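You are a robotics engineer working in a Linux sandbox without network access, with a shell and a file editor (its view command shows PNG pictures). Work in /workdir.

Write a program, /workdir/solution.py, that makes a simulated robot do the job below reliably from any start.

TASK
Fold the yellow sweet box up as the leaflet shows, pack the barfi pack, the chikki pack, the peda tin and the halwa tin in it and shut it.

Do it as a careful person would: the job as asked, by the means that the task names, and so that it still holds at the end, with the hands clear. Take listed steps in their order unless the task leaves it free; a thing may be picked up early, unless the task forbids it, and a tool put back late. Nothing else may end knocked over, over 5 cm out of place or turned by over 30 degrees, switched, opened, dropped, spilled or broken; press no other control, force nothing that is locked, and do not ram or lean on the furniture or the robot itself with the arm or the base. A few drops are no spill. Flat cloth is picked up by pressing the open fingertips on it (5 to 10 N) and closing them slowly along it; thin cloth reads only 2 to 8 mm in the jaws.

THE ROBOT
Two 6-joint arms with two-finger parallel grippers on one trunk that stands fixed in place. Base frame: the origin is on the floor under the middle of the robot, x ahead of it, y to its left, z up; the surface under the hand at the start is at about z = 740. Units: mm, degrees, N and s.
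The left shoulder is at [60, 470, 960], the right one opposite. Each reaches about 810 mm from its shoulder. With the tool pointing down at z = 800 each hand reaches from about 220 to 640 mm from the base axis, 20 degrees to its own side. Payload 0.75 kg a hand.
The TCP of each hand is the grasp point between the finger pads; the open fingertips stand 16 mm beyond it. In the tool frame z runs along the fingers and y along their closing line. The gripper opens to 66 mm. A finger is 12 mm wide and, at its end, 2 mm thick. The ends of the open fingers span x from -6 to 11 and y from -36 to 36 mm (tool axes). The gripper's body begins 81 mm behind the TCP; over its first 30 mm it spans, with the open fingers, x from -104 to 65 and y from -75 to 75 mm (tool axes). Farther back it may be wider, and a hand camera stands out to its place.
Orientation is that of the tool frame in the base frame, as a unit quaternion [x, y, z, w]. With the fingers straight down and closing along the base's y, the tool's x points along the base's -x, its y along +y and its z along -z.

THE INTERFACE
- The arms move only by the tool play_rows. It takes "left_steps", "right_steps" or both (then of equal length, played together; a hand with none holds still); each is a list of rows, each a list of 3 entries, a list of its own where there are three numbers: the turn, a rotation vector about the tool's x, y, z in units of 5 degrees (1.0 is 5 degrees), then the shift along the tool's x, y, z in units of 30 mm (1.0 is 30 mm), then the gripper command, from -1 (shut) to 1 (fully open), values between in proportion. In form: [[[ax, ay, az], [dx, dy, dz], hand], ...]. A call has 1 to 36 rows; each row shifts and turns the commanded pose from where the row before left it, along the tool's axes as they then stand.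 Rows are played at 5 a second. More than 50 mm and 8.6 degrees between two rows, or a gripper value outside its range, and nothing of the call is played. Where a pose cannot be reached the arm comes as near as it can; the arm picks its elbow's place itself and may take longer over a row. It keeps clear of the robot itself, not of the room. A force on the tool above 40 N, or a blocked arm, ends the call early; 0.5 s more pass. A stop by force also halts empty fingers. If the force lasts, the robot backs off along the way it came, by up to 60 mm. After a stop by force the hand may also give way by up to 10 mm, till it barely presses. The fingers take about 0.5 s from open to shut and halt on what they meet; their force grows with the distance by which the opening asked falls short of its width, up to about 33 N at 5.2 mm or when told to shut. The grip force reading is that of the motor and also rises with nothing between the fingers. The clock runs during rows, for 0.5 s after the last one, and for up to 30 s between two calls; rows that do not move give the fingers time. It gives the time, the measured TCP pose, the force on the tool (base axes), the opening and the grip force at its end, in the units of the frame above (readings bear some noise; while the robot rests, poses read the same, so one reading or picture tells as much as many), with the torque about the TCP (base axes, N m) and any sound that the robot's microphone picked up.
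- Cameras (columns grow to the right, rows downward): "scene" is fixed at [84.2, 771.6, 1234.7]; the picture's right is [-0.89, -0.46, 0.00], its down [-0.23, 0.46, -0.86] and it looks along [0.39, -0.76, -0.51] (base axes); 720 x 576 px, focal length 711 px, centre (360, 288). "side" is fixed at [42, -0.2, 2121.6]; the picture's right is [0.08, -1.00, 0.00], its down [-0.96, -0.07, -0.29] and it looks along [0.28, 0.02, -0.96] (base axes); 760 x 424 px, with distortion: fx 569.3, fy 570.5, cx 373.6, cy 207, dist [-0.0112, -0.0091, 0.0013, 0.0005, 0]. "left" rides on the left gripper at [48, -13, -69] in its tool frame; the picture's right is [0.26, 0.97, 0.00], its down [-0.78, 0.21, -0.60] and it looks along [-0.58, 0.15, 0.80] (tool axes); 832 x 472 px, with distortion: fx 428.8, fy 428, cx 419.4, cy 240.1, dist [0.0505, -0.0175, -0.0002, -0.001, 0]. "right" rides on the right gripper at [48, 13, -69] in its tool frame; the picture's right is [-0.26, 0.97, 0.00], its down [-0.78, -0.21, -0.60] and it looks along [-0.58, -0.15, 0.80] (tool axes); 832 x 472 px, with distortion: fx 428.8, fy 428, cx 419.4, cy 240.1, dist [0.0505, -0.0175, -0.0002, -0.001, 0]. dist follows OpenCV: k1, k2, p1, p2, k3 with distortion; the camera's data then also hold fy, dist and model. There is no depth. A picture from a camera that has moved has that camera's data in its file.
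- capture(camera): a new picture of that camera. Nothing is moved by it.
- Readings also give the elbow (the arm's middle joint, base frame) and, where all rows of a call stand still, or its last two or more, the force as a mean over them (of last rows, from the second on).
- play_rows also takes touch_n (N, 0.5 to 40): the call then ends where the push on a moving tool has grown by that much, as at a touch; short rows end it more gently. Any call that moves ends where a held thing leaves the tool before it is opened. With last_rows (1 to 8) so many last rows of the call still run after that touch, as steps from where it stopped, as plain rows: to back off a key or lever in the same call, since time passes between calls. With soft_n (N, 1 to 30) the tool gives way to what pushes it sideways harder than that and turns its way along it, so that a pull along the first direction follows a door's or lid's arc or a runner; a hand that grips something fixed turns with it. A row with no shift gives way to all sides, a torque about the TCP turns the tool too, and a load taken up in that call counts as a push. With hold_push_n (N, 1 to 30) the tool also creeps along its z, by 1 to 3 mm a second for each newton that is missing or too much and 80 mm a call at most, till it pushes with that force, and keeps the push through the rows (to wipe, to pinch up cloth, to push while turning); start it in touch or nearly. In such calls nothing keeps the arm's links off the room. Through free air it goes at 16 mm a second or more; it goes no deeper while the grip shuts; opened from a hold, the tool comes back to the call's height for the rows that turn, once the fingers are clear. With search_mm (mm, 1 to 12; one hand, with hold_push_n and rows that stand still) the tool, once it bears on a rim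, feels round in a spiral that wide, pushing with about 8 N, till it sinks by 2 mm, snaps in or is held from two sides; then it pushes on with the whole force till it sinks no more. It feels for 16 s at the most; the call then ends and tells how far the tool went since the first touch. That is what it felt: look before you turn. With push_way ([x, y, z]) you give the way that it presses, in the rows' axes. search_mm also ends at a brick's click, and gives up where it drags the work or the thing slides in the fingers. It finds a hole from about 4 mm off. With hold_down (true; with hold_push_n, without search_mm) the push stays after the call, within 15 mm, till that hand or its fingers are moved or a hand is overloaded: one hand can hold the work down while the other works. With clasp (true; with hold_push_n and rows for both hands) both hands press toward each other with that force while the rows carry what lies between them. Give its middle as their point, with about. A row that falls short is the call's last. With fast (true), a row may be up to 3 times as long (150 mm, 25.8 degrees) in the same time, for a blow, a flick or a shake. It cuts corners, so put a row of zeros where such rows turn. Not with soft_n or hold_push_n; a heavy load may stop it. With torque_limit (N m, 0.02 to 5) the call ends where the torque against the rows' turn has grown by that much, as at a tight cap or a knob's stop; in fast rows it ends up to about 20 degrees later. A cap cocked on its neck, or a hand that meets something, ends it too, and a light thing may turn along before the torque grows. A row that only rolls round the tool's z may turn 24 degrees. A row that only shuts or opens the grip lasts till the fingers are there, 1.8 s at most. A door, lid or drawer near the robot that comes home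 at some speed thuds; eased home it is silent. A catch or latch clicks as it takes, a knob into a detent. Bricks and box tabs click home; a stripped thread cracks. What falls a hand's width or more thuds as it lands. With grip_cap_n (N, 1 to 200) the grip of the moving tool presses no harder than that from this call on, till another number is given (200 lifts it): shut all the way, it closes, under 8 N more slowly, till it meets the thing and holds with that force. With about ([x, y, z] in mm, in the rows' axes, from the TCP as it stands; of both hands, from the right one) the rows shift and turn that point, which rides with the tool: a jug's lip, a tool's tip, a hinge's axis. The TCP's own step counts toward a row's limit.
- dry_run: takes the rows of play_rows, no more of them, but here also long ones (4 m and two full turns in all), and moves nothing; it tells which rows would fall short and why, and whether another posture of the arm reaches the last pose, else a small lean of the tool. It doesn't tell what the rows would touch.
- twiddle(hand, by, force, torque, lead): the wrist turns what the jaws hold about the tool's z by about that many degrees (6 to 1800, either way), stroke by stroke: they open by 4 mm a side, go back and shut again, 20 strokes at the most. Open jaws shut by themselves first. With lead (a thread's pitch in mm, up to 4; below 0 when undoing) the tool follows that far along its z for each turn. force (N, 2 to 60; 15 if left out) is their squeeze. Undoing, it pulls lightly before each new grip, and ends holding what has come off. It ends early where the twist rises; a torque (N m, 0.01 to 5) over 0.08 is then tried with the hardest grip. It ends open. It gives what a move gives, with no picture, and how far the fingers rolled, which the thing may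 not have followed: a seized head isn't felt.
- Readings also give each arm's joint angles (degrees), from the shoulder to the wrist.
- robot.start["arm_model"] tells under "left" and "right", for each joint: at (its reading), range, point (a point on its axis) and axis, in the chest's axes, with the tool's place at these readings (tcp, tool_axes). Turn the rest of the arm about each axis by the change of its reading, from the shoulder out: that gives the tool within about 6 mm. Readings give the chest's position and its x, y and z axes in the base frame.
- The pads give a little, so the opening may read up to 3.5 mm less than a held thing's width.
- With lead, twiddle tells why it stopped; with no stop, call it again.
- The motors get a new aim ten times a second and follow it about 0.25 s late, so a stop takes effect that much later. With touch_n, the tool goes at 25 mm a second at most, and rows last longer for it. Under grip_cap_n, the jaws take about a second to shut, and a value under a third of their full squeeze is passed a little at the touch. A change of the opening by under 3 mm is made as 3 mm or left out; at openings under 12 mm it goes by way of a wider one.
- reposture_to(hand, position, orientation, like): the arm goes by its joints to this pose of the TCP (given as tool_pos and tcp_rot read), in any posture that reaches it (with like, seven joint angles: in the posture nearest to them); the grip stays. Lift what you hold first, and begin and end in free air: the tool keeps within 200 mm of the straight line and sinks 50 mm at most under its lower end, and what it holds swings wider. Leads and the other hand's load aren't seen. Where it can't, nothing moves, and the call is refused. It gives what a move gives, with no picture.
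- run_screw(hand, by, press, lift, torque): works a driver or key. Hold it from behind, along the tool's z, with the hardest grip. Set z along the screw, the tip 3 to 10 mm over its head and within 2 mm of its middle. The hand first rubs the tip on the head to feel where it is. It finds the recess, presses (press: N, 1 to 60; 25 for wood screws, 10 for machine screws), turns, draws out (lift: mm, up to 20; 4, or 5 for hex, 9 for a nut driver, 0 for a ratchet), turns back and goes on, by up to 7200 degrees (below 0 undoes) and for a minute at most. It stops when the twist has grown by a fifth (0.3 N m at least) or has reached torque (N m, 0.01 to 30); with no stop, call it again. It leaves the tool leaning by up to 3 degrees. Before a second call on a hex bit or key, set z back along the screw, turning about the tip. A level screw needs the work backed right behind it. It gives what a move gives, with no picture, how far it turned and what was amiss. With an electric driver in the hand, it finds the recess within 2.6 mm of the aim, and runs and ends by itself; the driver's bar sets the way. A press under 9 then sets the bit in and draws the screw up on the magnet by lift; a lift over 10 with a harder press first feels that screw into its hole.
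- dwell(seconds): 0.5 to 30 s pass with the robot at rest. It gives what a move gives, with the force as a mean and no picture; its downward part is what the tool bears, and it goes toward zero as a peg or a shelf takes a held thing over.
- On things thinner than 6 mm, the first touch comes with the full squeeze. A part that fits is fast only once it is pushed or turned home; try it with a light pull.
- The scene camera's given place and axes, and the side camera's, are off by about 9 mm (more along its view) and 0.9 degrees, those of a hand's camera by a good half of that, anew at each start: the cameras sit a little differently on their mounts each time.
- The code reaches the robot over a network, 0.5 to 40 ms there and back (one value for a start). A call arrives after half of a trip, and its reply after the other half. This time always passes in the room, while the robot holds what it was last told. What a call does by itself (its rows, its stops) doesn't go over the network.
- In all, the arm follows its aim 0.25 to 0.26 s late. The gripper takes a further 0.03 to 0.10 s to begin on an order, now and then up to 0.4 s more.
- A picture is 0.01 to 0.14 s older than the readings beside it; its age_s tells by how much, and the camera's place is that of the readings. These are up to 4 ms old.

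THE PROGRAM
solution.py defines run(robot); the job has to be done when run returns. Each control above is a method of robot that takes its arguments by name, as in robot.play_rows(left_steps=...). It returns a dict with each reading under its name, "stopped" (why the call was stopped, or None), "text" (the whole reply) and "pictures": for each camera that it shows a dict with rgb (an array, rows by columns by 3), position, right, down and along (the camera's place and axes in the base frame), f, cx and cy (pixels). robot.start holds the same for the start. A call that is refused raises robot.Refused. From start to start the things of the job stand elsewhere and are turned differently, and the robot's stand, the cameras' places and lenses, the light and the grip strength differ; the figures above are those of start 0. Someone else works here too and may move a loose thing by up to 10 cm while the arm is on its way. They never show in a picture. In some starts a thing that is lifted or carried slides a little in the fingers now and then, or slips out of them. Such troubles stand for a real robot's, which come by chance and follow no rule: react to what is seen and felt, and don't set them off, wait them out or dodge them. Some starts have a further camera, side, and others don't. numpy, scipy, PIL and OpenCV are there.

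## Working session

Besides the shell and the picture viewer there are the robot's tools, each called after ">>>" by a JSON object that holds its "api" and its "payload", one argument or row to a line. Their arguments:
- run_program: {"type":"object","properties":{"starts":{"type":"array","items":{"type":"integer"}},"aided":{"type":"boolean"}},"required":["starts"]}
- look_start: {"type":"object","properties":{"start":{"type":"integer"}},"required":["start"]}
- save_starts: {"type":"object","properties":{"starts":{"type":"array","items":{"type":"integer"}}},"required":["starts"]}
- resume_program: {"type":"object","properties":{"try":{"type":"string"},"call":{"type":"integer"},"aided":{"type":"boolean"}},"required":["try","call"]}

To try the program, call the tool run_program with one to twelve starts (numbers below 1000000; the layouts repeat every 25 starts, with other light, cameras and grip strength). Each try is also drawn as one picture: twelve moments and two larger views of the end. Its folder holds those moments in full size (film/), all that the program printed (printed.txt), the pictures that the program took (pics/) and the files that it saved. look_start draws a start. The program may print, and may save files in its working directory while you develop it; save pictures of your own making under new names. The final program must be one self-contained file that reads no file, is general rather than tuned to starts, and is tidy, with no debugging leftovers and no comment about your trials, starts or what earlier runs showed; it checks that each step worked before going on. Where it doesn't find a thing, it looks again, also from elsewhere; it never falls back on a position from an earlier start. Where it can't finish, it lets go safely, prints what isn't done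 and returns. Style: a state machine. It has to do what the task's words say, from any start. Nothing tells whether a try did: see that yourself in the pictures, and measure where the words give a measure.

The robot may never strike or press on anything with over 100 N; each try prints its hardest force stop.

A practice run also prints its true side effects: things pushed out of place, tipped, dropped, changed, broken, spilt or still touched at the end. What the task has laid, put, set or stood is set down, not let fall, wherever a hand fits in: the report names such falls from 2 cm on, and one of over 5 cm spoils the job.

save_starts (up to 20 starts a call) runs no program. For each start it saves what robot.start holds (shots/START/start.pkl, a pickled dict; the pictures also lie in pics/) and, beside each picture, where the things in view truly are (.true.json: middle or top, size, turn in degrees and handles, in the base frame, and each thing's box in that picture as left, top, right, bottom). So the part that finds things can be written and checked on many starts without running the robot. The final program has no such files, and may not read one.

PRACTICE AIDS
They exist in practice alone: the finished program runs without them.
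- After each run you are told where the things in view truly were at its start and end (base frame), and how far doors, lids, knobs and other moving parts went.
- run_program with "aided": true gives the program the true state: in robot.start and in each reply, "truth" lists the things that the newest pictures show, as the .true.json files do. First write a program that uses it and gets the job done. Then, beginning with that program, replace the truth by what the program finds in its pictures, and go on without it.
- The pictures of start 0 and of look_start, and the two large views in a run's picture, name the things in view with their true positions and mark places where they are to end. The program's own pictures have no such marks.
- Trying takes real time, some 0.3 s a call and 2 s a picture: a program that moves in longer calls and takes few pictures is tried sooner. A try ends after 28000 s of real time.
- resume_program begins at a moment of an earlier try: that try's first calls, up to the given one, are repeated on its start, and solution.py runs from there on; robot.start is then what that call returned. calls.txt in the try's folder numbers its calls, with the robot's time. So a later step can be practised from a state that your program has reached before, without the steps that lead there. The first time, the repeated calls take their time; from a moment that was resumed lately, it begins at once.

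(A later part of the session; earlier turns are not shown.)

View /workdir/v/m0.png

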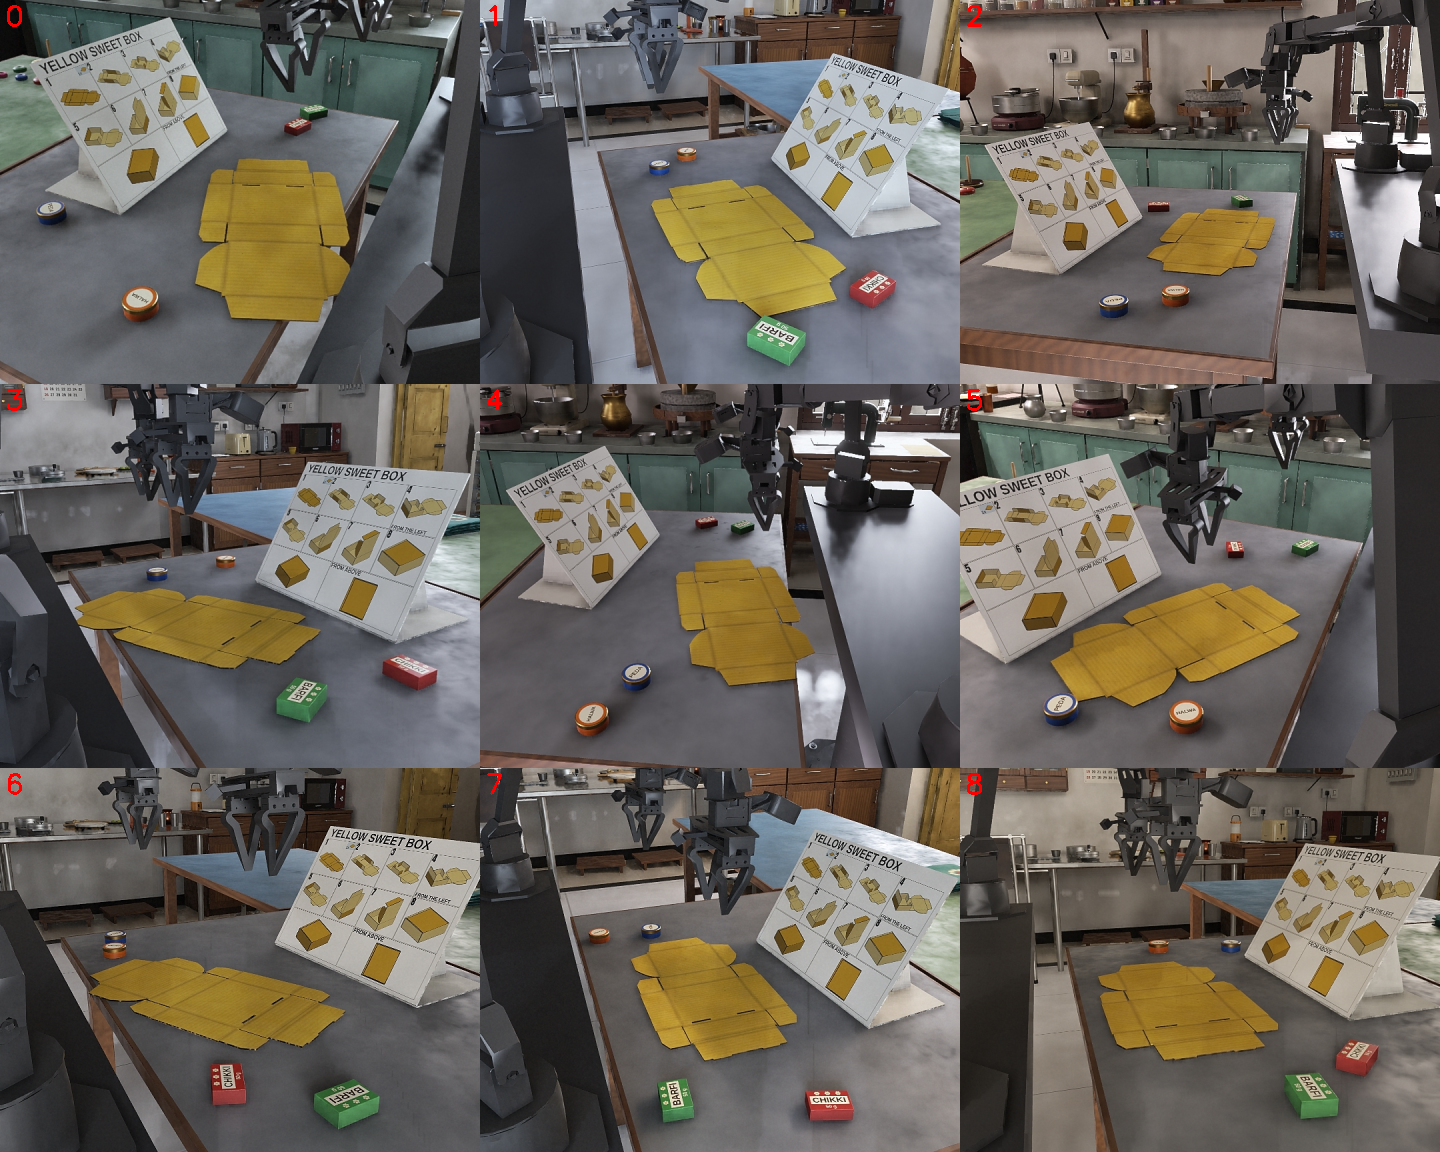

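```bash
cd /workdir; python3 - <<'E'
import cv2, numpy as np, pickle
ims=[]
for i in range(25):
    im=cv2.imread(f'shots/{i}/pics/000_side.png'); 
    s=pickle.load(open(f'shots/{i}/start.pkl','rb')); p=s['pictures']['side']
    print(i,im.shape,p['position'],p['along'],p['f'], s['left_tool_pos'], s['right_tool_pos'], s['pictures']['left']['f'])
    im=cv2.resize(im,(380,212),interpolation=cv2.INTER_AREA); cv2.putText(im,str(i),(5,25),0,0.9,(0,0,255),2); ims.append(im)
ims+=[np.zeros_like(ims[0])]*3
cv2.imwrite('v/side.png',np.vstack([np.hstack(ims[r*4:r*4+4]) for r in range(7)]))
E
```

```text
0 (424, 760, 3) [ 4.2000e+01 -2.0000e-01  2.1216e+03] [ 0.285   0.0215 -0.9583] 569.3 [317.7, 153.3, 1035.4] [273.3, -91.2, 1055.9] 428.8
1 (424, 760, 3) [ 225.5  -68.3 1770.8] [ 0.2514  0.0236 -0.9676] 569.3 [343.1, 80.3, 1007.2] [315.3, -159.1, 1047.8] 428.8
2 (424, 760, 3) [ 621.   128.2 1781. ] [-0.1567 -0.043  -0.9867] 470.1 [324.3, 139.8, 1014.4] [327.2, -130.7, 998.1] 428.8
3 (424, 760, 3) [ 165.6  305.6 1731.8] [ 0.2913 -0.2905 -0.9115] 408.9 [369.6, 193.1, 973.6] [328.0, -129.4, 994.0] 428.8
4 (424, 760, 3) [ 235.6   27.3 1830.2] [ 0.1833 -0.0359 -0.9824] 526.7 [327.7, 130.0, 1005.7] [324.6, -137.4, 1021.9] 428.8
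5 (424, 760, 3) [ 514.2  192.4 2142.3] [-0.1595 -0.1324 -0.9783] 488.2 [380.9, 169.7, 976.3] [332.7, -117.7, 1053.3] 428.8
6 (424, 760, 3) [ 285.   -57.1 1801.2] [ 0.0785 -0.0479 -0.9958] 338.2 [347.2, 59.4, 1015.9] [395.8, -282.3, 1015.5] 428.8
7 (424, 760, 3) [  24.8   38.6 1765.1] [ 0.2163 -0.1482 -0.965 ] 374.9 [344.6, 73.2, 1028.7] [368.6, -293.1, 1028.9] 428.8
8 (424, 760, 3) [ 258.3   -4.8 1783.6] [ 0.1884 -0.0111 -0.982 ] 548.8 [379.4, 173.0, 970.0] [380.8, -168.5, 985.3] 428.8
9 (424, 760, 3) [  98.8 -120.9 1774. ] [ 0.3682  0.0363 -0.929 ] 553.8 [335.1, 109.4, 1014.3] [418.0, -245.0, 1002.5] 428.8
10 (424, 760, 3) [  37.2  -20.5 2188.2] [ 0.2597 -0.0243 -0.9654] 569.3 [284.0, 48.2, 1040.6] [366.0, -199.9, 1045.4] 428.8
11 (424, 760, 3) [  73.6 -250.3 2045.7] [ 0.3566  0.1211 -0.9264] 569.3 [348.0, 55.2, 1027.5] [398.3, -285.1, 1055.4] 428.8
12 (424, 760, 3) [ 137.9 -154.3 1810.4] [ 0.2914  0.1436 -0.9458] 562.5 [275.5, 87.6, 1066.0] [358.7, -273.1, 983.3] 428.8
13 (424, 760, 3) [ 186.  -149.4 1861.8] [ 0.2503  0.0742 -0.9653] 402.6 [318.3, 152.7, 1028.2] [335.4, -108.0, 997.3] 428.8
14 (424, 760, 3) [ 110.4  217.6 1781.1] [ 0.3531 -0.226  -0.9079] 413.1 [330.7, 123.2, 1028.6] [322.8, -140.9, 992.9] 428.8
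15 (424, 760, 3) [ 159.   117.5 1817.7] [ 0.1535 -0.0852 -0.9845] 348.9 [333.1, 117.8, 1009.8] [385.0, -264.0, 1069.9] 428.8
16 (424, 760, 3) [ -35.     4.9 2040.6] [ 0.347  -0.037  -0.9371] 569.3 [333.0, 116.6, 1036.2] [386.3, -225.6, 986.3] 428.8
17 (424, 760, 3) [ 336.8  -74.2 1843.1] [ 0.1511  0.0071 -0.9885] 488.5 [366.8, 199.0, 1023.6] [331.6, -117.5, 1019.6] 428.8
18 (424, 760, 3) [ 245.6 -188.3 1793.2] [ 0.2343  0.2291 -0.9448] 408.9 [330.3, 124.8, 1025.7] [331.5, -119.2, 995.4] 428.8
19 (424, 760, 3) [ -60.6  -87.6 2126.6] [ 0.3455 -0.023  -0.9382] 569.3 [335.6, 107.9, 989.9] [309.9, -169.4, 1047.5] 428.8
20 (424, 760, 3) [  11.1   68.9 2097.6] [ 0.3316 -0.0754 -0.9404] 569.3 [334.7, 109.7, 976.7] [325.4, -136.4, 1040.8] 428.8
21 (424, 760, 3) [ 198.    31.8 1759.4] [ 0.2009 -0.0099 -0.9796] 534.4 [331.4, 121.0, 1026.0] [316.6, -157.1, 1050.2] 428.8
22 (424, 760, 3) [ 223.  -134.8 1800.1] [ 0.2596  0.0055 -0.9657] 569.3 [334.2, 113.2, 998.8] [403.1, -258.2, 1026.6] 428.8
23 (424, 760, 3) [ 127.3 -171.7 1772.8] [ 0.1967  0.2069 -0.9584] 520.4 [330.6, 123.1, 1017.8] [408.8, -243.8, 1015.7] 428.8
24 (424, 760, 3) [  24.4   84.8 2164.3] [ 0.2184 -0.0653 -0.9737] 569.3 [342.7, 81.8, 968.8] [429.0, -302.7, 1024.7] 428.8
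```

View /workdir/v/side.png

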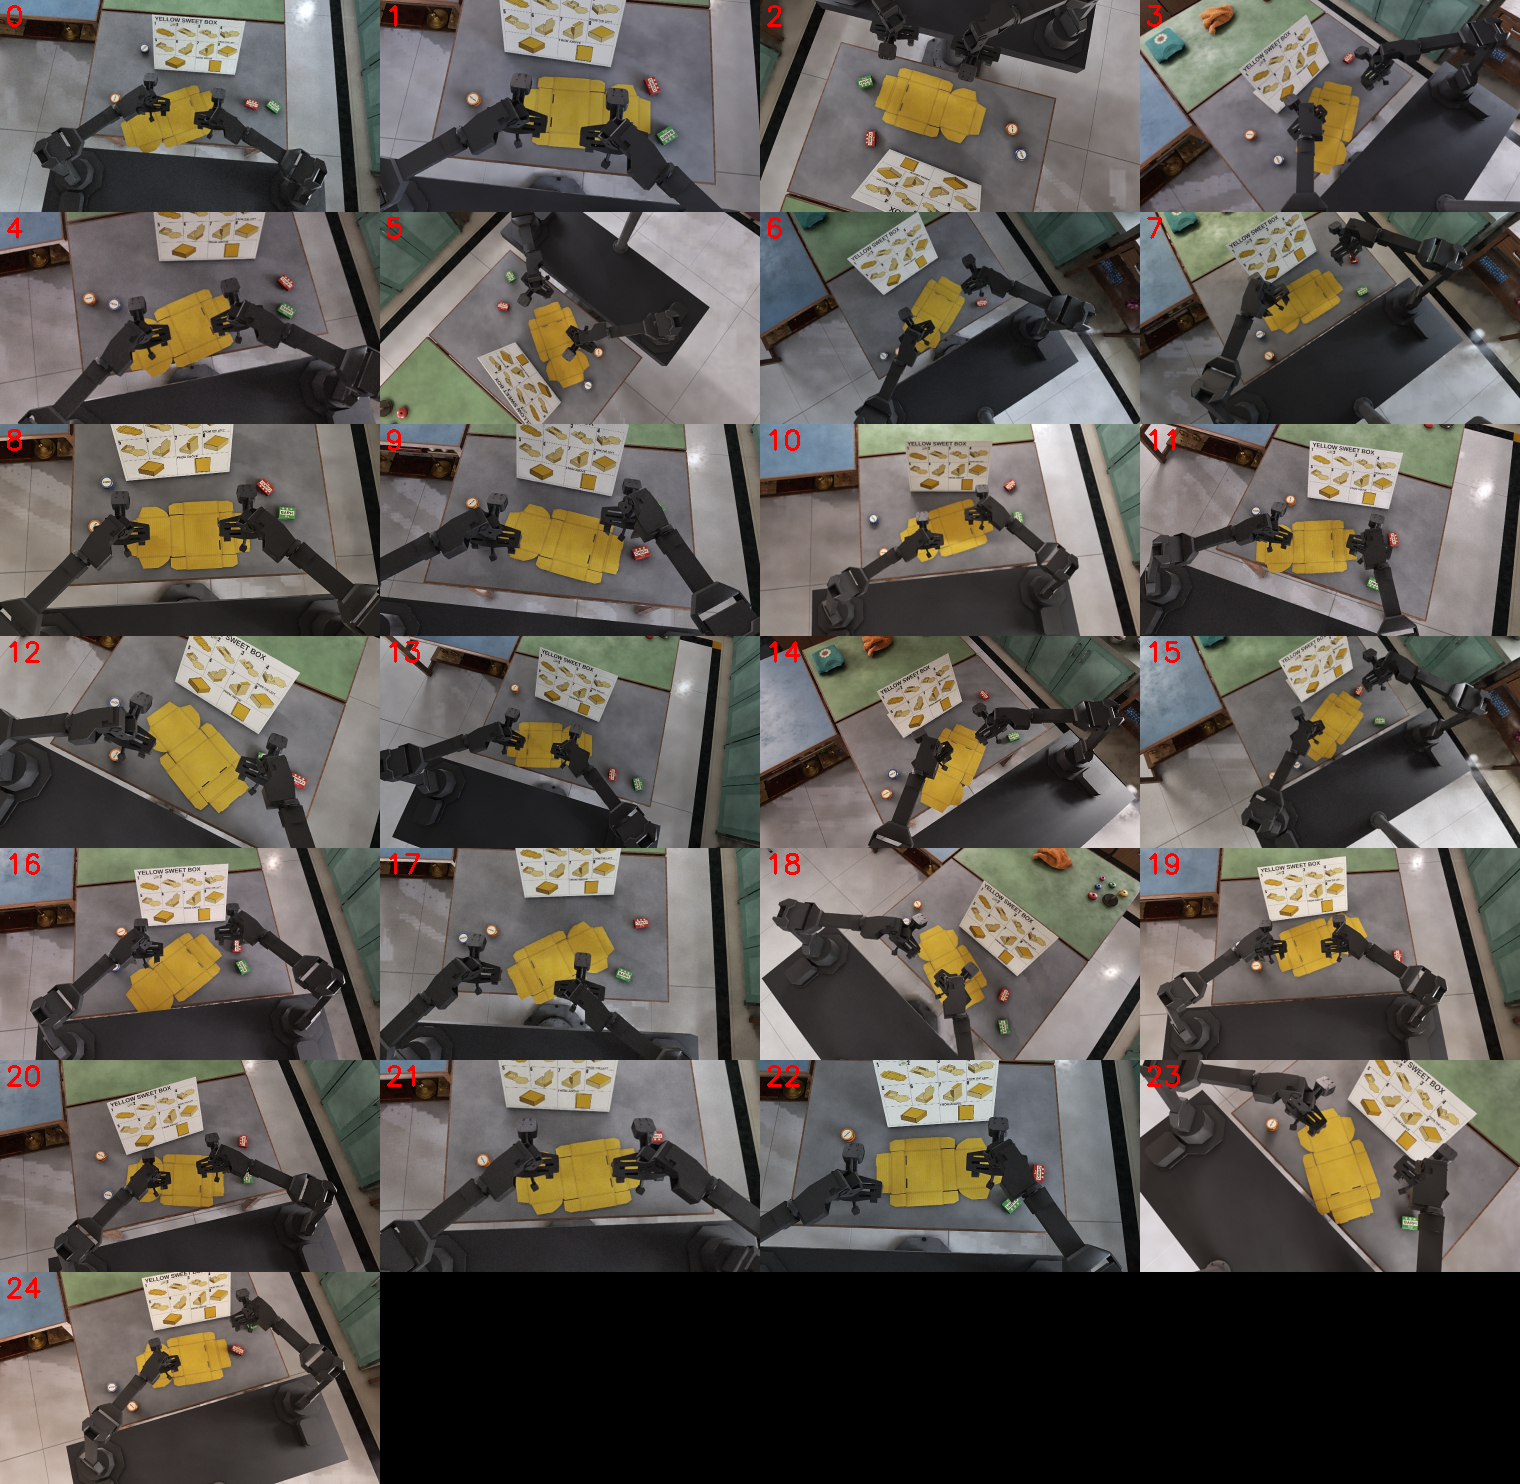

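```bash
cd /workdir; cat > dev/base0.py <<'E'
import numpy as np, cv2, pickle, json, time
from scipy.spatial.transform import Rotation as Rot
np.set_printoptions(precision=1, suppress=True, linewidth=200)
DOWN = np.array([[-1.,0,0],[0,1,0],[0,0,-1]])
def Rz(a): return Rot.from_euler('z',a,degrees=True).as_matrix()
def Ry(a): return Rot.from_euler('y',a,degrees=True).as_matrix()
def Rx(a): return Rot.from_euler('x',a,degrees=True).as_matrix()
def pose(r,h): return np.array(r[h+'_tool_pos'],float), Rot.from_quat(r[h+'_tcp_rot']).as_matrix()
def rows_to(p,R,p1,R1,g,step=40,ang=7,n=None):
    rv=Rot.from_matrix(R.T@R1).as_rotvec()
    if n is None: n=max(1,int(np.ceil(max(np.linalg.norm(p1-p)/step,np.degrees(np.linalg.norm(rv))/ang))))
    out=[]
    for i in range(n):
        Ri=R@Rot.from_rotvec(rv*i/n).as_matrix()
        out.append([list(np.degrees(rv)/n/5),list(Ri.T@(p1-p)/n/30),g])
    return out
E
cat dev/base0.py > solution.py; cat >> solution.py <<'E'
def run(robot):
    print([a for a in dir(robot) if not a.startswith('_')])
    r=robot.start
    cmd={h:pose(r,h) for h in ('left','right')}
    def go(h,p,R,g=1):
        rows=rows_to(*cmd[h],np.array(p,float),R,g)
        t=time.time()
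        r=robot.play_rows(**{h+'_steps':rows})
        cmd[h]=(np.array(p,float),R)
        q,Q=pose(r,h)
        print(h,len(rows),'t',r['time_s'],'err',q-p,np.degrees(Rot.from_matrix(Q@R.T).as_rotvec()),r['stopped'],list(r['pictures']),r[h+'_wrist_force'],'real',time.time()-t)
        return r
    r=go('left',[300,350,1050],DOWN)
    print(r['text']); print(list(r))
    r=go('right',[450,-80,1000],Ry(-25)@DOWN)
    c=robot.capture(camera='right'); print(c['text'], list(c))
    r=go('right',[480,20,1000],Ry(-25)@DOWN)
    c=robot.capture(camera='right')
    r=go('right',[480,80,1000],Ry(-25)@DOWN)
    c=robot.capture(camera='right')
    r=go('right',[330,0,950],Ry(15)@DOWN)
    c=robot.capture(camera='right')
    r=go('right',[330,0,850],Ry(15)@DOWN)
    c=robot.capture(camera='right')
    z=[[[0,0,0],[0,0,0],1]]*2
    for i in range(3):
        r=robot.play_rows(right_steps=z); print(pose(r,'right')[0], r['time_s'])
    print(r['text'])
    d=robot.dry_run(right_steps=[[[0,0,0],[-20,0,0],1]]); print(d)
    r=go('right',[300,-350,1050],DOWN)
    robot.capture(camera='scene'); robot.capture(camera='side')
    print(r.get('truth'))
E
```

```text
(no output)
```

>>> {"api": "run_program", "payload": {
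  "starts": [0],
  "aided": true
}}

```text
start 0: the program ran to its end; ended at 14 s after 18 calls; force stops 0; side effects: none; picture: runs/003_start0/film.png
truly, at the start (base frame, mm): yellow sweet box middle [383.0, 48.0, 741.0], turned 24.0 degrees; barfi pack middle [463.0, -405.0, 751.0], turned -125.0 degrees; yellow sweet box inside top [382.0, 50.0, 743.0], turned 24.0 degrees; chikki pack middle [467.0, -297.0, 750.0], turned -106.0 degrees; peda tin middle [728.0, 275.0, 751.0], turned 142.0 degrees; halwa tin middle [440.0, 388.0, 751.0], turned -7.0 degrees; yellow sweet box back wall middle [343.0, 137.0, 741.0], turned to -0.0 degrees (shut 90.0, open 0.0); yellow sweet box lid middle [306.0, 221.0, 741.0], turned to -0.0 degrees (shut 90.0, open 0.0); yellow sweet box left back ear middle [246.0, 93.0, 741.0], turned to 0.0 degrees (shut 90.0, open 0.0); yellow sweet box left lid wing middle [217.0, 184.0, 741.0], turned to 0.0 degrees (shut 90.0, open 0.0); yellow sweet box left front ear middle [325.0, -85.0, 741.0], turned to -0.0 degrees (shut 90.0, open 0.0); yellow sweet box right back ear middle [441.0, 180.0, 741.0], turned to 0.0 degrees (shut 90.0, open 0.0); yellow sweet box right lid wing middle [392.0, 263.0, 741.0], turned to 0.0 degrees (shut 90.0, open 0.0); yellow sweet box left side middle [285.0, 4.0, 741.0], turned to -0.0 degrees (shut 90.0, open 0.0); yellow sweet box lid flap middle [270.0, 301.0, 741.0], turned to 0.0 degrees (shut 90.0, open 0.0); yellow sweet box right side middle [481.0, 92.0, 741.0], turned to -0.0 degrees (shut 90.0, open 0.0)
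truly, at the end (base frame, mm): yellow sweet box middle [383.0, 48.0, 741.0], turned 24.0 degrees; barfi pack middle [463.0, -405.0, 751.0], turned -125.0 degrees; yellow sweet box inside top [382.0, 50.0, 743.0], turned 24.0 degrees; chikki pack middle [467.0, -297.0, 750.0], turned -106.0 degrees; peda tin middle [728.0, 275.0, 751.0], turned 142.0 degrees; halwa tin middle [440.0, 388.0, 751.0], turned -7.0 degrees; yellow sweet box lid flap middle [270.0, 301.0, 741.0], turned to 0.0 degrees (shut 90.0, open 0.0); yellow sweet box lid middle [306.0, 221.0, 741.0], turned to -0.0 degrees (shut 90.0, open 0.0); yellow sweet box right lid wing middle [392.0, 263.0, 741.0], turned to 0.0 degrees (shut 90.0, open 0.0); yellow sweet box left lid wing middle [217.0, 184.0, 741.0], turned to 0.0 degrees (shut 90.0, open 0.0); yellow sweet box back wall middle [343.0, 137.0, 741.0], turned to -0.0 degrees (shut 90.0, open 0.0); yellow sweet box right back ear middle [441.0, 180.0, 741.0], turned to 0.0 degrees (shut 90.0, open 0.0); yellow sweet box left back ear middle [246.0, 93.0, 741.0], turned to 0.0 degrees (shut 90.0, open 0.0); yellow sweet box right side middle [481.0, 92.0, 741.0], turned to -0.0 degrees (shut 90.0, open 0.0)
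truly, parts that move: yellow sweet box back wall turns from 90 (shut) to 0 (open) degrees: -0 at the start, -0 to -0 on the way, -0 at the end; yellow sweet box lid turns from 90 (shut) to 0 (open) degrees: -0 at the start, -0 to -0 on the way, -0 at the end; yellow sweet box left back ear turns from 90 (shut) to 0 (open) degrees: 0 at the start, 0 to 0 on the way, 0 at the end; yellow sweet box left lid wing turns from 90 (shut) to 0 (open) degrees: 0 at the start, 0 to 0 on the way, 0 at the end; yellow sweet box left front ear turns from 90 (shut) to 0 (open) degrees: -0 at the start, -0 to -0 on the way, -0 at the end; yellow sweet box right back ear turns from 90 (shut) to 0 (open) degrees: 0 at the start, 0 to 0 on the way, 0 at the end; yellow sweet box right lid wing turns from 90 (shut) to 0 (open) degrees: 0 at the start, 0 to 0 on the way, 0 at the end; yellow sweet box left side turns from 90 (shut) to 0 (open) degrees: -0 at the start, -0 to -0 on the way, -0 at the end
: 'yellow sweet box', 'centre': [383.0, 48.0, 741.0], 'size': [163.0, 143.0, 3.0], 'yaw': 24.0, 'tilt': 0, 'foot_top_z': [740.0, 743.0]}, {'name': 'barfi pack', 'centre': [463.0, -405.0, 751.0], 'size': [62.0, 44.0, 22.0], 'yaw': -125.0, 'tilt': 0, 'foot_top_z': [740.0, 762.0]}, {'name': 'yellow sweet box inside', 'top': [382.0, 50.0, 743.0], 'size': [136.0, 106.0], 'yaw': 24.0}, {'name': 'chikki pack', 'centre': [467.0, -297.0, 750.0], 'size': [62.0, 40.0, 20.0], 'yaw': -106.0, 'tilt': 0, 'foot_top_z': [740.0, 760.0]}, {'name': 'peda tin', 'centre': [728.0, 275.0, 751.0], 'size': [50.0, 50.0, 22.0], 'yaw': 142.0, 'tilt': 0, 'foot_top_z': [740.0, 762.0]}, {'name': 'halwa tin', 'centre': [440.0, 388.0, 751.0], 'size': [50.0, 50.0, 22.0], 'yaw': -7.0, 'tilt': 0, 'foot_top_z': [740.0, 762.0]},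 {'name': 'yellow sweet box lid flap', 'centre': [270.0, 301.0, 741.0], 'handles': [[264.0, 313.0, 741.0]], 'moves': 'turns', 'axis': [0.91, 0.41, 0.0], 'pivot': [279.0, 281.0, 741.0], 'now': 0.0, 'shut_open': [90.0, 0.0]}, {'name': 'yellow sweet box lid', 'centre': [306.0, 221.0, 741.0], 'moves': 'turns', 'axis': [0.91, 0.41, 0.0], 'pivot': [333.0, 160.0, 741.0], 'now': -0.0, 'shut_open': [90.0, 0.0]}, {'name': 'yellow sweet box right lid wing', 'centre': [392.0, 263.0, 741.0], 'handles': [[402.0, 280.0, 741.0]], 'moves': 'turns', 'axis': [0.41, -0.91, 0.0], 'pivot': [376.0, 252.0, 741.0], 'now': 0.0, 'shut_open': [90.0, 0.0]}, {'name': 'yellow sweet box left lid wing', 'centre': [217.0, 184.0, 741.0], 'handles': [[197.0, 189.0, 741.0]], 'moves': 'turns', 'axis': [-0.41, 0.91, 0.0], 'pivot': [235.0, 189.0, 741.0], 'now': 0.0, 'shut_open': [90.0, 0.0]}, {'name': 'yellow sweet box back wall', 'centre': [343.0, 137.0, 741.0], 'moves': 'turns', 'axis': [0.91, 0.41, 0.0], 'pivot': [354.0, 113.0, 741.0], 'now': -0.0, 'shut_open': [90.0, 0.0]}, {'name': 'yellow sweet box right back ear', 'centre': [441.0, 180.0, 741.0], 'handles': [[428.0, 198.0, 741.0]], 'moves': 'turns', 'axis': [0.91, 0.41, 0.0], 'pivot': [454.0, 154.0, 741.0], 'now': 0.0, 'shut_open': [90.0, 0.0]}, {'name': 'yellow sweet box left back ear', 'centre': [246.0, 93.0, 741.0], 'handles': [[246.0, 117.0, 741.0]], 'moves': 'turns', 'axis': [0.91, 0.41, 0.0], 'pivot': [257.0, 66.0, 741.0], 'now': 0.0, 'shut_open': [90.0, 0.0]}, {'name': 'yellow sweet box right side', 'centre': [481.0, 92.0, 741.0], 'moves': 'turns', 'axis': [0.41, -0.91, 0.0], 'pivot': [458.0, 81.0, 741.0], 'now': -0.0, 'shut_open': [90.0, 0.0]}]
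```

```bash
cd /workdir; ls -R runs/003_start0; head -c 6000 runs/003_start0/printed.txt; cat runs/003_start0/calls.txt | cut -c1-200
```

```text
runs/003_start0:
calls.txt
film
film.png
pics
printed.txt
solution.py

runs/003_start0/film:
00_0s.png
01_0s.png
02_5s.png
03_5s.png
04_5s.png
05_11s.png
06_11s.png
07_14s.png
08_14s.png
09_14s.png
10_14s.png
11_14s.png

runs/003_start0/pics:
000_left.json
000_left.png
000_right.json
000_right.png
000_scene.json
000_scene.png
000_side.json
000_side.png
003_right.json
003_right.png
005_right.json
005_right.png
008_right.json
008_right.png
010_right.json
010_right.png
012_right.json
012_right.png
019_scene.json
019_scene.png
020_side.json
020_side.png
['Refused', 'start']
left 5 t 1.6 err [ 2.  -1.1 -2. ] [-0.5  0.1  0.2] None [] [4.8, -3.0, 2.2] real 0.7337405681610107
time_s: 1.6
left_tool_pos: [302.0, 348.9, 1048.0]
left_tcp_rot: [-0.002, 1.0, -0.004, -0.001]
left_wrist_force: [4.8, -3.0, 2.2]
left_torque: [-0.06, -0.23, 0.02]
left_width: 66.0
left_gripper_force: 0.1
left_joint angles: [26.3, -16.7, 0.0, 109.9, 0.4, 86.7, 26.4]
left_elbow: [33.9, 482.8, 1264.1]
right_tool_pos: [273.3, -91.3, 1055.9]
right_tcp_rot: [-0.003, 1.0, -0.006, -0.004]
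right_wrist_force: [-0.1, -1.2, -0.7]
right_torque: [0.11, 0.02, -0.01]
right_width: 66.0
right_gripper_force: 0.0
right_joint angles: [60.6, 15.7, 0.0, 69.9, 0.1, 95.3, 60.2]
right_elbow: [128.1, -349.0, 1232.8]
left joints allow a turn about the tool's z of: [200.0, -140.0]
chest position: [0.2, 0.1, 960.0]
chest axes: [[1.0, 0.0, 0.0], [0.0, 1.0, 0.0], [0.0, 0.0, 1.0]]
['stopped', 'text', 'time_s', 'left_tool_pos', 'left_tcp_rot', 'left_wrist_force', 'left_torque', 'left_width', 'left_gripper_force', 'left_joint angles', 'left_elbow', 'right_tool_pos', 'right_tcp_rot', 'right_wrist_force', 'right_torque', 'right_width', 'right_gripper_force', 'right_joint angles', 'right_elbow', "left joints allow a turn about the tool's z of", 'chest position', 'chest axes', 'truth', 'pictures']
right 5 t 3.1 err [-3.  -0.2  0.6] [-0.1  0.8 -0.1] None [] [-5.8, -6.9, -1.6] real 0.6952147483825684
taken ['stopped', 'text', 'taken', 'truth', 'pictures']
right 3 t 4.4 err [ -9.9 -30.1   1.4] [0.2 0.3 0. ] None [] [-2.6, -4.3, 0.1] real 0.5884170532226562
right 2 t 5.2 err [-10.4 -90.1   0.2] [ 0.1  0.3 -0.1] None [] [-2.7, -2.4, 0.2] real 0.3374969959259033
right 6 t 7.0 err [ -9.5 -88.   -9.6] [-0.4  0.4  0.2] None [] [6.6, 9.3, -1.7] real 0.7908353805541992
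right 3 t 8.2 err [ -9.1 -87.8   4.9] [ 0.6 -0.2  0.3] None [] [-0.5, 0.9, 2.0] real 0.5414607524871826
[321.  -87.9 854.1] 9.1
[320.9 -88.  853.9] 10.1
[320.9 -88.1 853.8] 11.0
time_s: 11.0
left_tool_pos: [300.2, 349.6, 1046.8]
left_tcp_rot: [-0.001, 1.0, -0.003, -0.004]
left_wrist_force: [2.7, -2.4, 0.5]
left_mean force: [3.84, -2.0, 0.72]
left_torque: [-0.01, -0.17, 0.01]
left_width: 66.0
left_gripper_force: 0.0
left_joint angles: [26.3, -16.9, 0.0, 110.3, 0.5, 86.8, 26.3]
left_elbow: [33.1, 483.0, 1264.0]
right_tool_pos: [320.9, -88.1, 853.8]
right_tcp_rot: [-0.002, 0.992, 0.005, -0.13]
right_wrist_force: [-0.6, -0.7, 2.8]
right_mean force: [-0.31, -0.41, 2.18]
right_torque: [-0.05, 0.03, 0.04]
right_width: 66.0
right_gripper_force: 0.0
right_joint angles: [50.6, 34.7, 0.0, 80.1, 12.3, 74.7, 46.1]
right_elbow: [199.9, -300.0, 1173.0]
right joints allow a turn about the tool's z of: [120.0, -220.0]
chest position: [0.2, 0.1, 960.0]
chest axes: [[1.0, 0.0, 0.0], [0.0, 1.0, 0.0], [0.0, 0.0, 1.0]]
{'stopped': None, 'text': 'right hand would fall short: row 1 (row 1: joint 2 at its end (1 is at the shoulder); short by 440.0 mm and 0.0 degrees; no clear posture reaches the last pose from here)', 'right hand would fall short': 'row 1 (row 1: joint 2 at its end (1 is at the shoulder); short by 440.0 mm and 0.0 degrees; no clear posture reaches the last pose from here)', 'truth': [{'name': 'yellow sweet box', 'centre': [383.0, 48.0, 741.0], 'size': [163.0, 143.0, 3.0], 'yaw': 24.0, 'tilt': 0, 'foot_top_z': [740.0, 743.0]}, {'name': 'barfi pack', 'centre': [463.0, -405.0, 751.0], 'size': [62.0, 44.0, 22.0], 'yaw': -125.0, 'tilt': 0, 'foot_top_z': [740.0, 762.0]}, {'name': 'yellow sweet box inside', 'top': [382.0, 50.0, 743.0], 'size': [136.0, 106.0], 'yaw': 24.0}, {'name': 'chikki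 pack', 'centre': [467.0, -297.0, 750.0], 'size': [62.0, 40.0, 20.0], 'yaw': -106.0, 'tilt': 0, 'foot_top_z': [740.0, 760.0]}, {'name': 'peda tin', 'centre': [728.0, 275.0, 751.0], 'size': [50.0, 50.0, 22.0], 'yaw': 142.0, 'tilt': 0, 'foot_top_z': [740.0, 762.0]}, {'name': 'halwa tin', 'centre': [440.0, 388.0, 751.0], 'size': [50.0, 50.0, 22.0], 'yaw': -7.0, 'tilt': 0, 'foot_top_z': [740.0, 762.0]}, {'name': 'yellow sweet box left front ear', 'centre': [325.0, -85.0, 741.0], 'handles': [[344.0, -101.0, 741.0]], 'moves': 'turns', 'axis': [-0.91, -0.41, 0.0], 'pivot': [313.0, -58.0, 741.0], 'now': -0.0, 'shut_open': [90.0, 0.0]}, {'name': 'yellow sweet box left side', 'centre': [285.0, 4.0, 741.0], 'moves': 'turns', 'axis': [-0.41, 0.91, 0.0], 'pivot': [309.0, 15.0, 741.0], 'now': -0.0, 'shut_open': [90.0, 0.0]}, {'name': 'yellow sweet box front wall', 'centre': [423.0, -41.0, 741.0], 'moves': 'turns', 'axis': [-0.91, -0.41, 0.0], 'pivot': [412.0, -17.0, 741.0], 'now': -0.0, 'shut_open': [90.0, 0.0]}, {'name': 'yellow sweet box wall top', 'centre': [435.0, -67.0, 741.0], 'moves': 'turns', 'axis': [-0.91, -0.41, 0.0], 'pivot': [433.0, -64.0, 741.0], 'now': -0.0, 'shut_open': [90.0, 0.0]}, {'name': 'yellow sweet box inner wall', 'centre': [446.0, -93.0, 741.0], 'handles': [[453.0, -109.0, 741.0]], 'moves': 'turns', 'axis': [-0.91, -0.41, 0.0], 'pivot': [436.0, -70.0, 741.0], 'now': -0.0, 'shut_open': [90.0, 0.0]}, {'name': 'yellow sweet box left back ear', 'centre': [246.0, 93.0, 741.0], 'handles': [[246.0, 117.0, 741.0]], 'moves': 'turns', 'axis': [0.91, 0.41, 0.0], 'pivot': [257.0, 66.0, 741.0], 'now': 0.0, 'shut_open': [90.0, 0.0]}, {'name': 'yellow sweet box right front ear', 'centre': [521.0, 3.0, 741.0], 'handles': [[526.0, -20.0, 741.0]], 'moves': 'turns', 'axis': [-0.91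, -0.41, 0.0], 'pivot': [509.0, 30.0, 741.0], 'now': -0.0, 'shut_open': [90.0, 0.0]}, {'name': 'yellow sweet box back wall', 'centre': [343.0, 137.0, 741.0], 'moves': 'turns', 'axis': [0.91, 0.41, 0.0], 'pivot': [354.0, 113.0, 741.0], 'now': -0.0, 'shut_open': [90.0, 0.0]}, {'name': 'yellow sweet box right side', 'centre': [481.0, 92.0, 741.0], 'moves': 'turns', 'axis': [0.41, -0.91, 0.0], 'pivot': [458.0, 81.0, 741.0], 'now': -0.0, 'shut_open': [90.0, 0.0]}, {'name': 'yellow sweet box left lid wing', 'centre': [217.0, 184.0, 741.0], 'handles': [[197.0, 189.0, 741.0]], 'moves': 'turns', 'axis': [-0.41, 0.91, 0.0], 1 1.6 s play_rows
2 3.1 s play_rows
3 3.1 s capture
4 4.4 s play_rows
5 4.4 s capture
6 5.2 s play_rows
7 5.2 s capture
8 7.0 s play_rows
9 7.0 s capture
10 8.2 s play_rows
11 8.2 s capture
12 9.1 s play_rows
13 10.1 s play_rows
14 11.0 s play_rows
15 11.0 s dry_run
16 13.7 s play_rows
17 13.8 s capture
18 13.8 s capture
```

View /workdir/runs/003_start0/film.png

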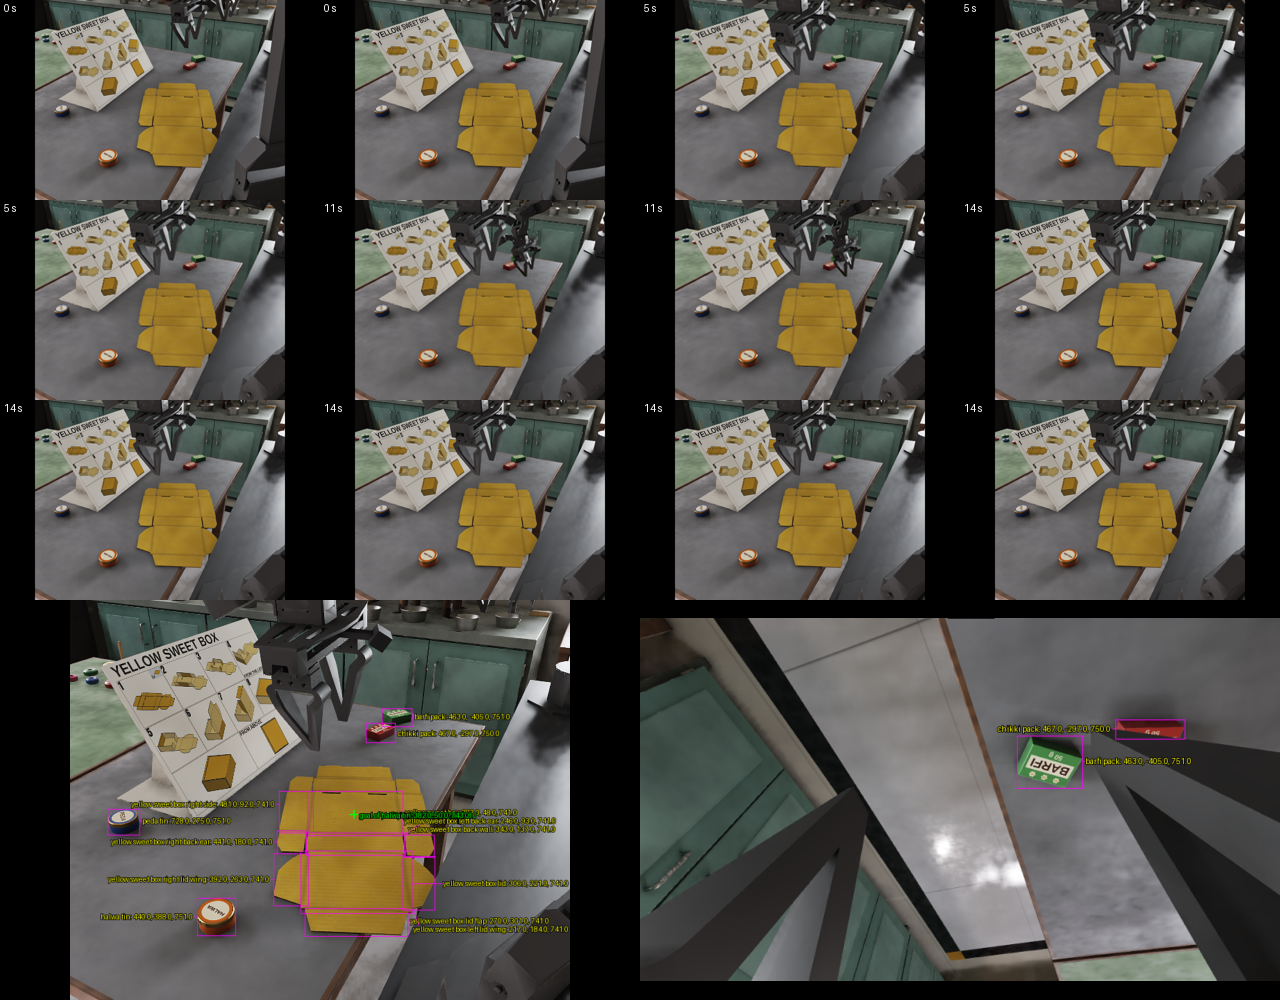

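```bash
cd /workdir; python3 - <<'E'
import cv2, numpy as np
a=[cv2.imread(f'runs/003_start0/pics/{n}_right.png')[::-1,::-1] for n in ('003','005','010','012')]
cv2.imwrite('v/a.png',np.vstack([np.hstack(a[:2]),np.hstack(a[2:])]))
E
```

```text
(no output)
```

View /workdir/v/a.png

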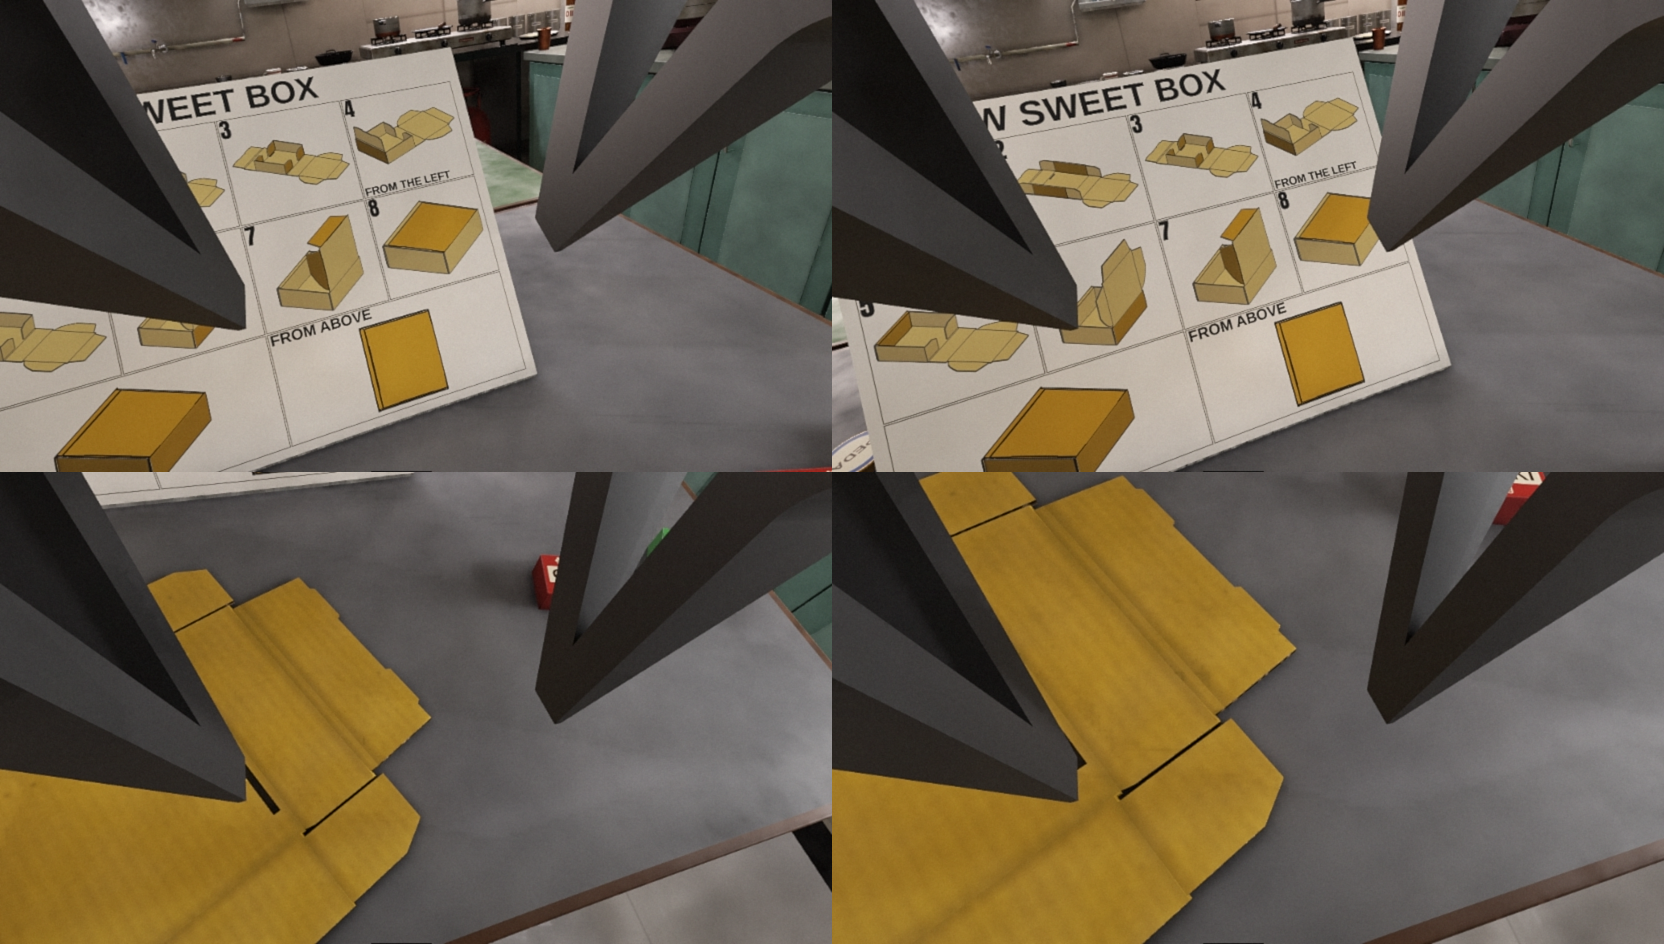

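```bash
cd /workdir; cat > dev/truth.py <<'E'
import json, glob, numpy as np
def truth(i):
    T={}
    for f in glob.glob(f'/workdir/shots/{i}/pics/*.true.json'):
        for t in json.load(open(f))['things']: T[t['name'].replace('yellow sweet box','').strip() or 'box']=t
    return T
def boxframe(T):
    # least squares yaw from symmetric parts
    b=T['box']; yaw=np.radians(b['yaw']); c=np.array(b['centre'][:2])
    d=np.zeros(2)
    u=np.array([-np.sin(yaw),np.cos(yaw)])
    for n in ('lid flap','lid','inner wall','wall top'):
        if n in T:
            v=np.array(T[n]['centre'][:2])-c; d+=v*(v@u)
    yaw=np.arctan2(-d[0],d[1])
    return c,yaw
E
python3 - <<'E'
import sys; sys.path.insert(0,'dev')
from truth import *
from collections import defaultdict
A=defaultdict(list)
for i in range(25):
    T=truth(i); c,yaw=boxframe(T); R=np.array([[np.cos(yaw),-np.sin(yaw)],[np.sin(yaw),np.cos(yaw)]])
    for n,t in T.items():
        if 'pivot' in t:
            for k in('centre','pivot'): A[n,k].append((np.array(t[k][:2])-c)@R)
            if 'handles' in t: A[n,'handle'].append((np.array(t['handles'][0][:2])-c)@R)
            A[n,'axis'].append(np.array(t['axis'][:2])@R); A[n,'so'].append(t['shut_open'])
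for k in sorted(A): print(k,len(A[k]),np.round(np.mean(A[k],0),1),np.round(np.std(A[k],0),1))
E
python3 - <<'E'
import cv2, numpy as np
im=cv2.imread('/workdir/runs/003_start0/pics/005_right.png')[::-1,::-1].copy()
im2=cv2.imread('/workdir/shots/1/pics/000_side.png')
cv2.imwrite('/workdir/v/a.png',cv2.resize(im[40:400,20:560],None,fx=2.5,fy=2.5,interpolation=cv2.INTER_CUBIC))
E
```

```text
('back wall', 'axis') 24 [ 1. -0.] [0. 0.]
('back wall', 'centre') 24 [ 0.1 97.3] [0.4 0.4]
('back wall', 'pivot') 24 [-0.  71.6] [0.3 0.4]
('back wall', 'so') 24 [90.  0.] [0. 0.]
('front wall', 'axis') 20 [-1.  0.] [0. 0.]
('front wall', 'centre') 20 [  0.1 -97.2] [0.5 0.4]
('front wall', 'pivot') 20 [ -0.1 -71.6] [0.4 0.4]
('front wall', 'so') 20 [90.  0.] [0. 0.]
('inner wall', 'axis') 22 [-1. -0.] [0. 0.]
('inner wall', 'centre') 22 [   0.  -154.6] [0.3 0.5]
('inner wall', 'handle') 22 [   0.  -171.8] [0.5 0.4]
('inner wall', 'pivot') 22 [ 1.000e-01 -1.294e+02] [0.4 0.4]
('inner wall', 'so') 22 [90.  0.] [0. 0.]
('left back ear', 'axis') 18 [ 1. -0.] [0. 0.]
('left back ear', 'centre') 18 [-106.9   96.7] [0.3 0.3]
('left back ear', 'handle') 18 [-96.9 118.7] [0.2 0.4]
('left back ear', 'pivot') 18 [-107.8   68.2] [0.4 0.4]
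('left back ear', 'so') 18 [90.  0.] [0. 0.]
('left front ear', 'axis') 21 [-1.  0.] [0. 0.]
('left front ear', 'centre') 21 [-107.   -97.5] [0.4 0.5]
('left front ear', 'handle') 21 [ -96.9 -120.2] [0.4 0.5]
('left front ear', 'pivot') 21 [-107.7  -68.3] [0.3 0.6]
('left front ear', 'so') 21 [90.  0.] [0. 0.]
('left lid wing', 'axis') 18 [0. 1.] [0. 0.]
('left lid wing', 'centre') 18 [-96.3 192.4] [0.4 0.4]
('left lid wing', 'handle') 18 [-112.2  204.4] [0.4 0.5]
('left lid wing', 'pivot') 18 [-77.1 189.3] [0.3 0.4]
('left lid wing', 'so') 18 [90.  0.] [0. 0.]
('left side', 'axis') 17 [0. 1.] [0. 0.]
('left side', 'centre') 17 [-1.071e+02  1.000e-01] [0.4 0.5]
('left side', 'pivot') 17 [-81.6   0.1] [0.4 0.3]
('left side', 'so') 17 [90.  0.] [0. 0.]
('lid', 'axis') 23 [1. 0.] [0. 0.]
('lid', 'centre') 23 [  0.  189.2] [0.3 0.5]
('lid', 'pivot') 23 [1.000e-01 1.226e+02] [0.3 0.4]
('lid', 'so') 23 [90.  0.] [0. 0.]
('lid flap', 'axis') 18 [1. 0.] [0. 0.]
('lid flap', 'centre') 18 [  0.  276.7] [0.2 0.5]
('lid flap', 'handle') 18 [ -0.  290.4] [0.4 0.5]
('lid flap', 'pivot') 18 [1.000e-01 2.556e+02] [0.4 0.4]
('lid flap', 'so') 18 [90.  0.] [0. 0.]
('right back ear', 'axis') 11 [1. 0.] [0. 0.]
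('right back ear', 'centre') 11 [107.2  96.8] [0.5 0.4]
('right back ear', 'handle') 11 [103.  118.6] [0.5 0.5]
('right back ear', 'pivot') 11 [107.9  68.1] [0.3 0.4]
('right back ear', 'so') 11 [90.  0.] [0. 0.]
('right front ear', 'axis') 9 [-1.  0.] [0. 0.]
('right front ear', 'centre') 9 [107.  -97.5] [0.5 0.3]
('right front ear', 'handle') 9 [ 102.7 -120.2] [0.5 0.5]
('right front ear', 'pivot') 9 [107.7 -68.1] [0.5 0.5]
('right front ear', 'so') 9 [90.  0.] [0. 0.]
('right lid wing', 'axis') 17 [-0. -1.] [0. 0.]
('right lid wing', 'centre') 17 [ 96.3 192.3] [0.4 0.5]
('right lid wing', 'handle') 17 [112.2 204.4] [0.6 0.4]
('right lid wing', 'pivot') 17 [ 77.1 189.2] [0.4 0.5]
('right lid wing', 'so') 17 [90.  0.] [0. 0.]
('right side', 'axis') 10 [-0. -1.] [0. 0.]
('right side', 'centre') 10 [107.2  -0. ] [0.3 0.5]
('right side', 'pivot') 10 [81.6 -0. ] [0.4 0.5]
('right side', 'so') 10 [90.  0.] [0. 0.]
('wall top', 'axis') 22 [-1.  0.] [0. 0.]
('wall top', 'centre') 22 [   0.  -126.2] [0.3 0.4]
('wall top', 'pivot') 22 [ 1.000e-01 -1.226e+02] [0.4 0.4]
('wall top', 'so') 22 [90.  0.] [0. 0.]
```

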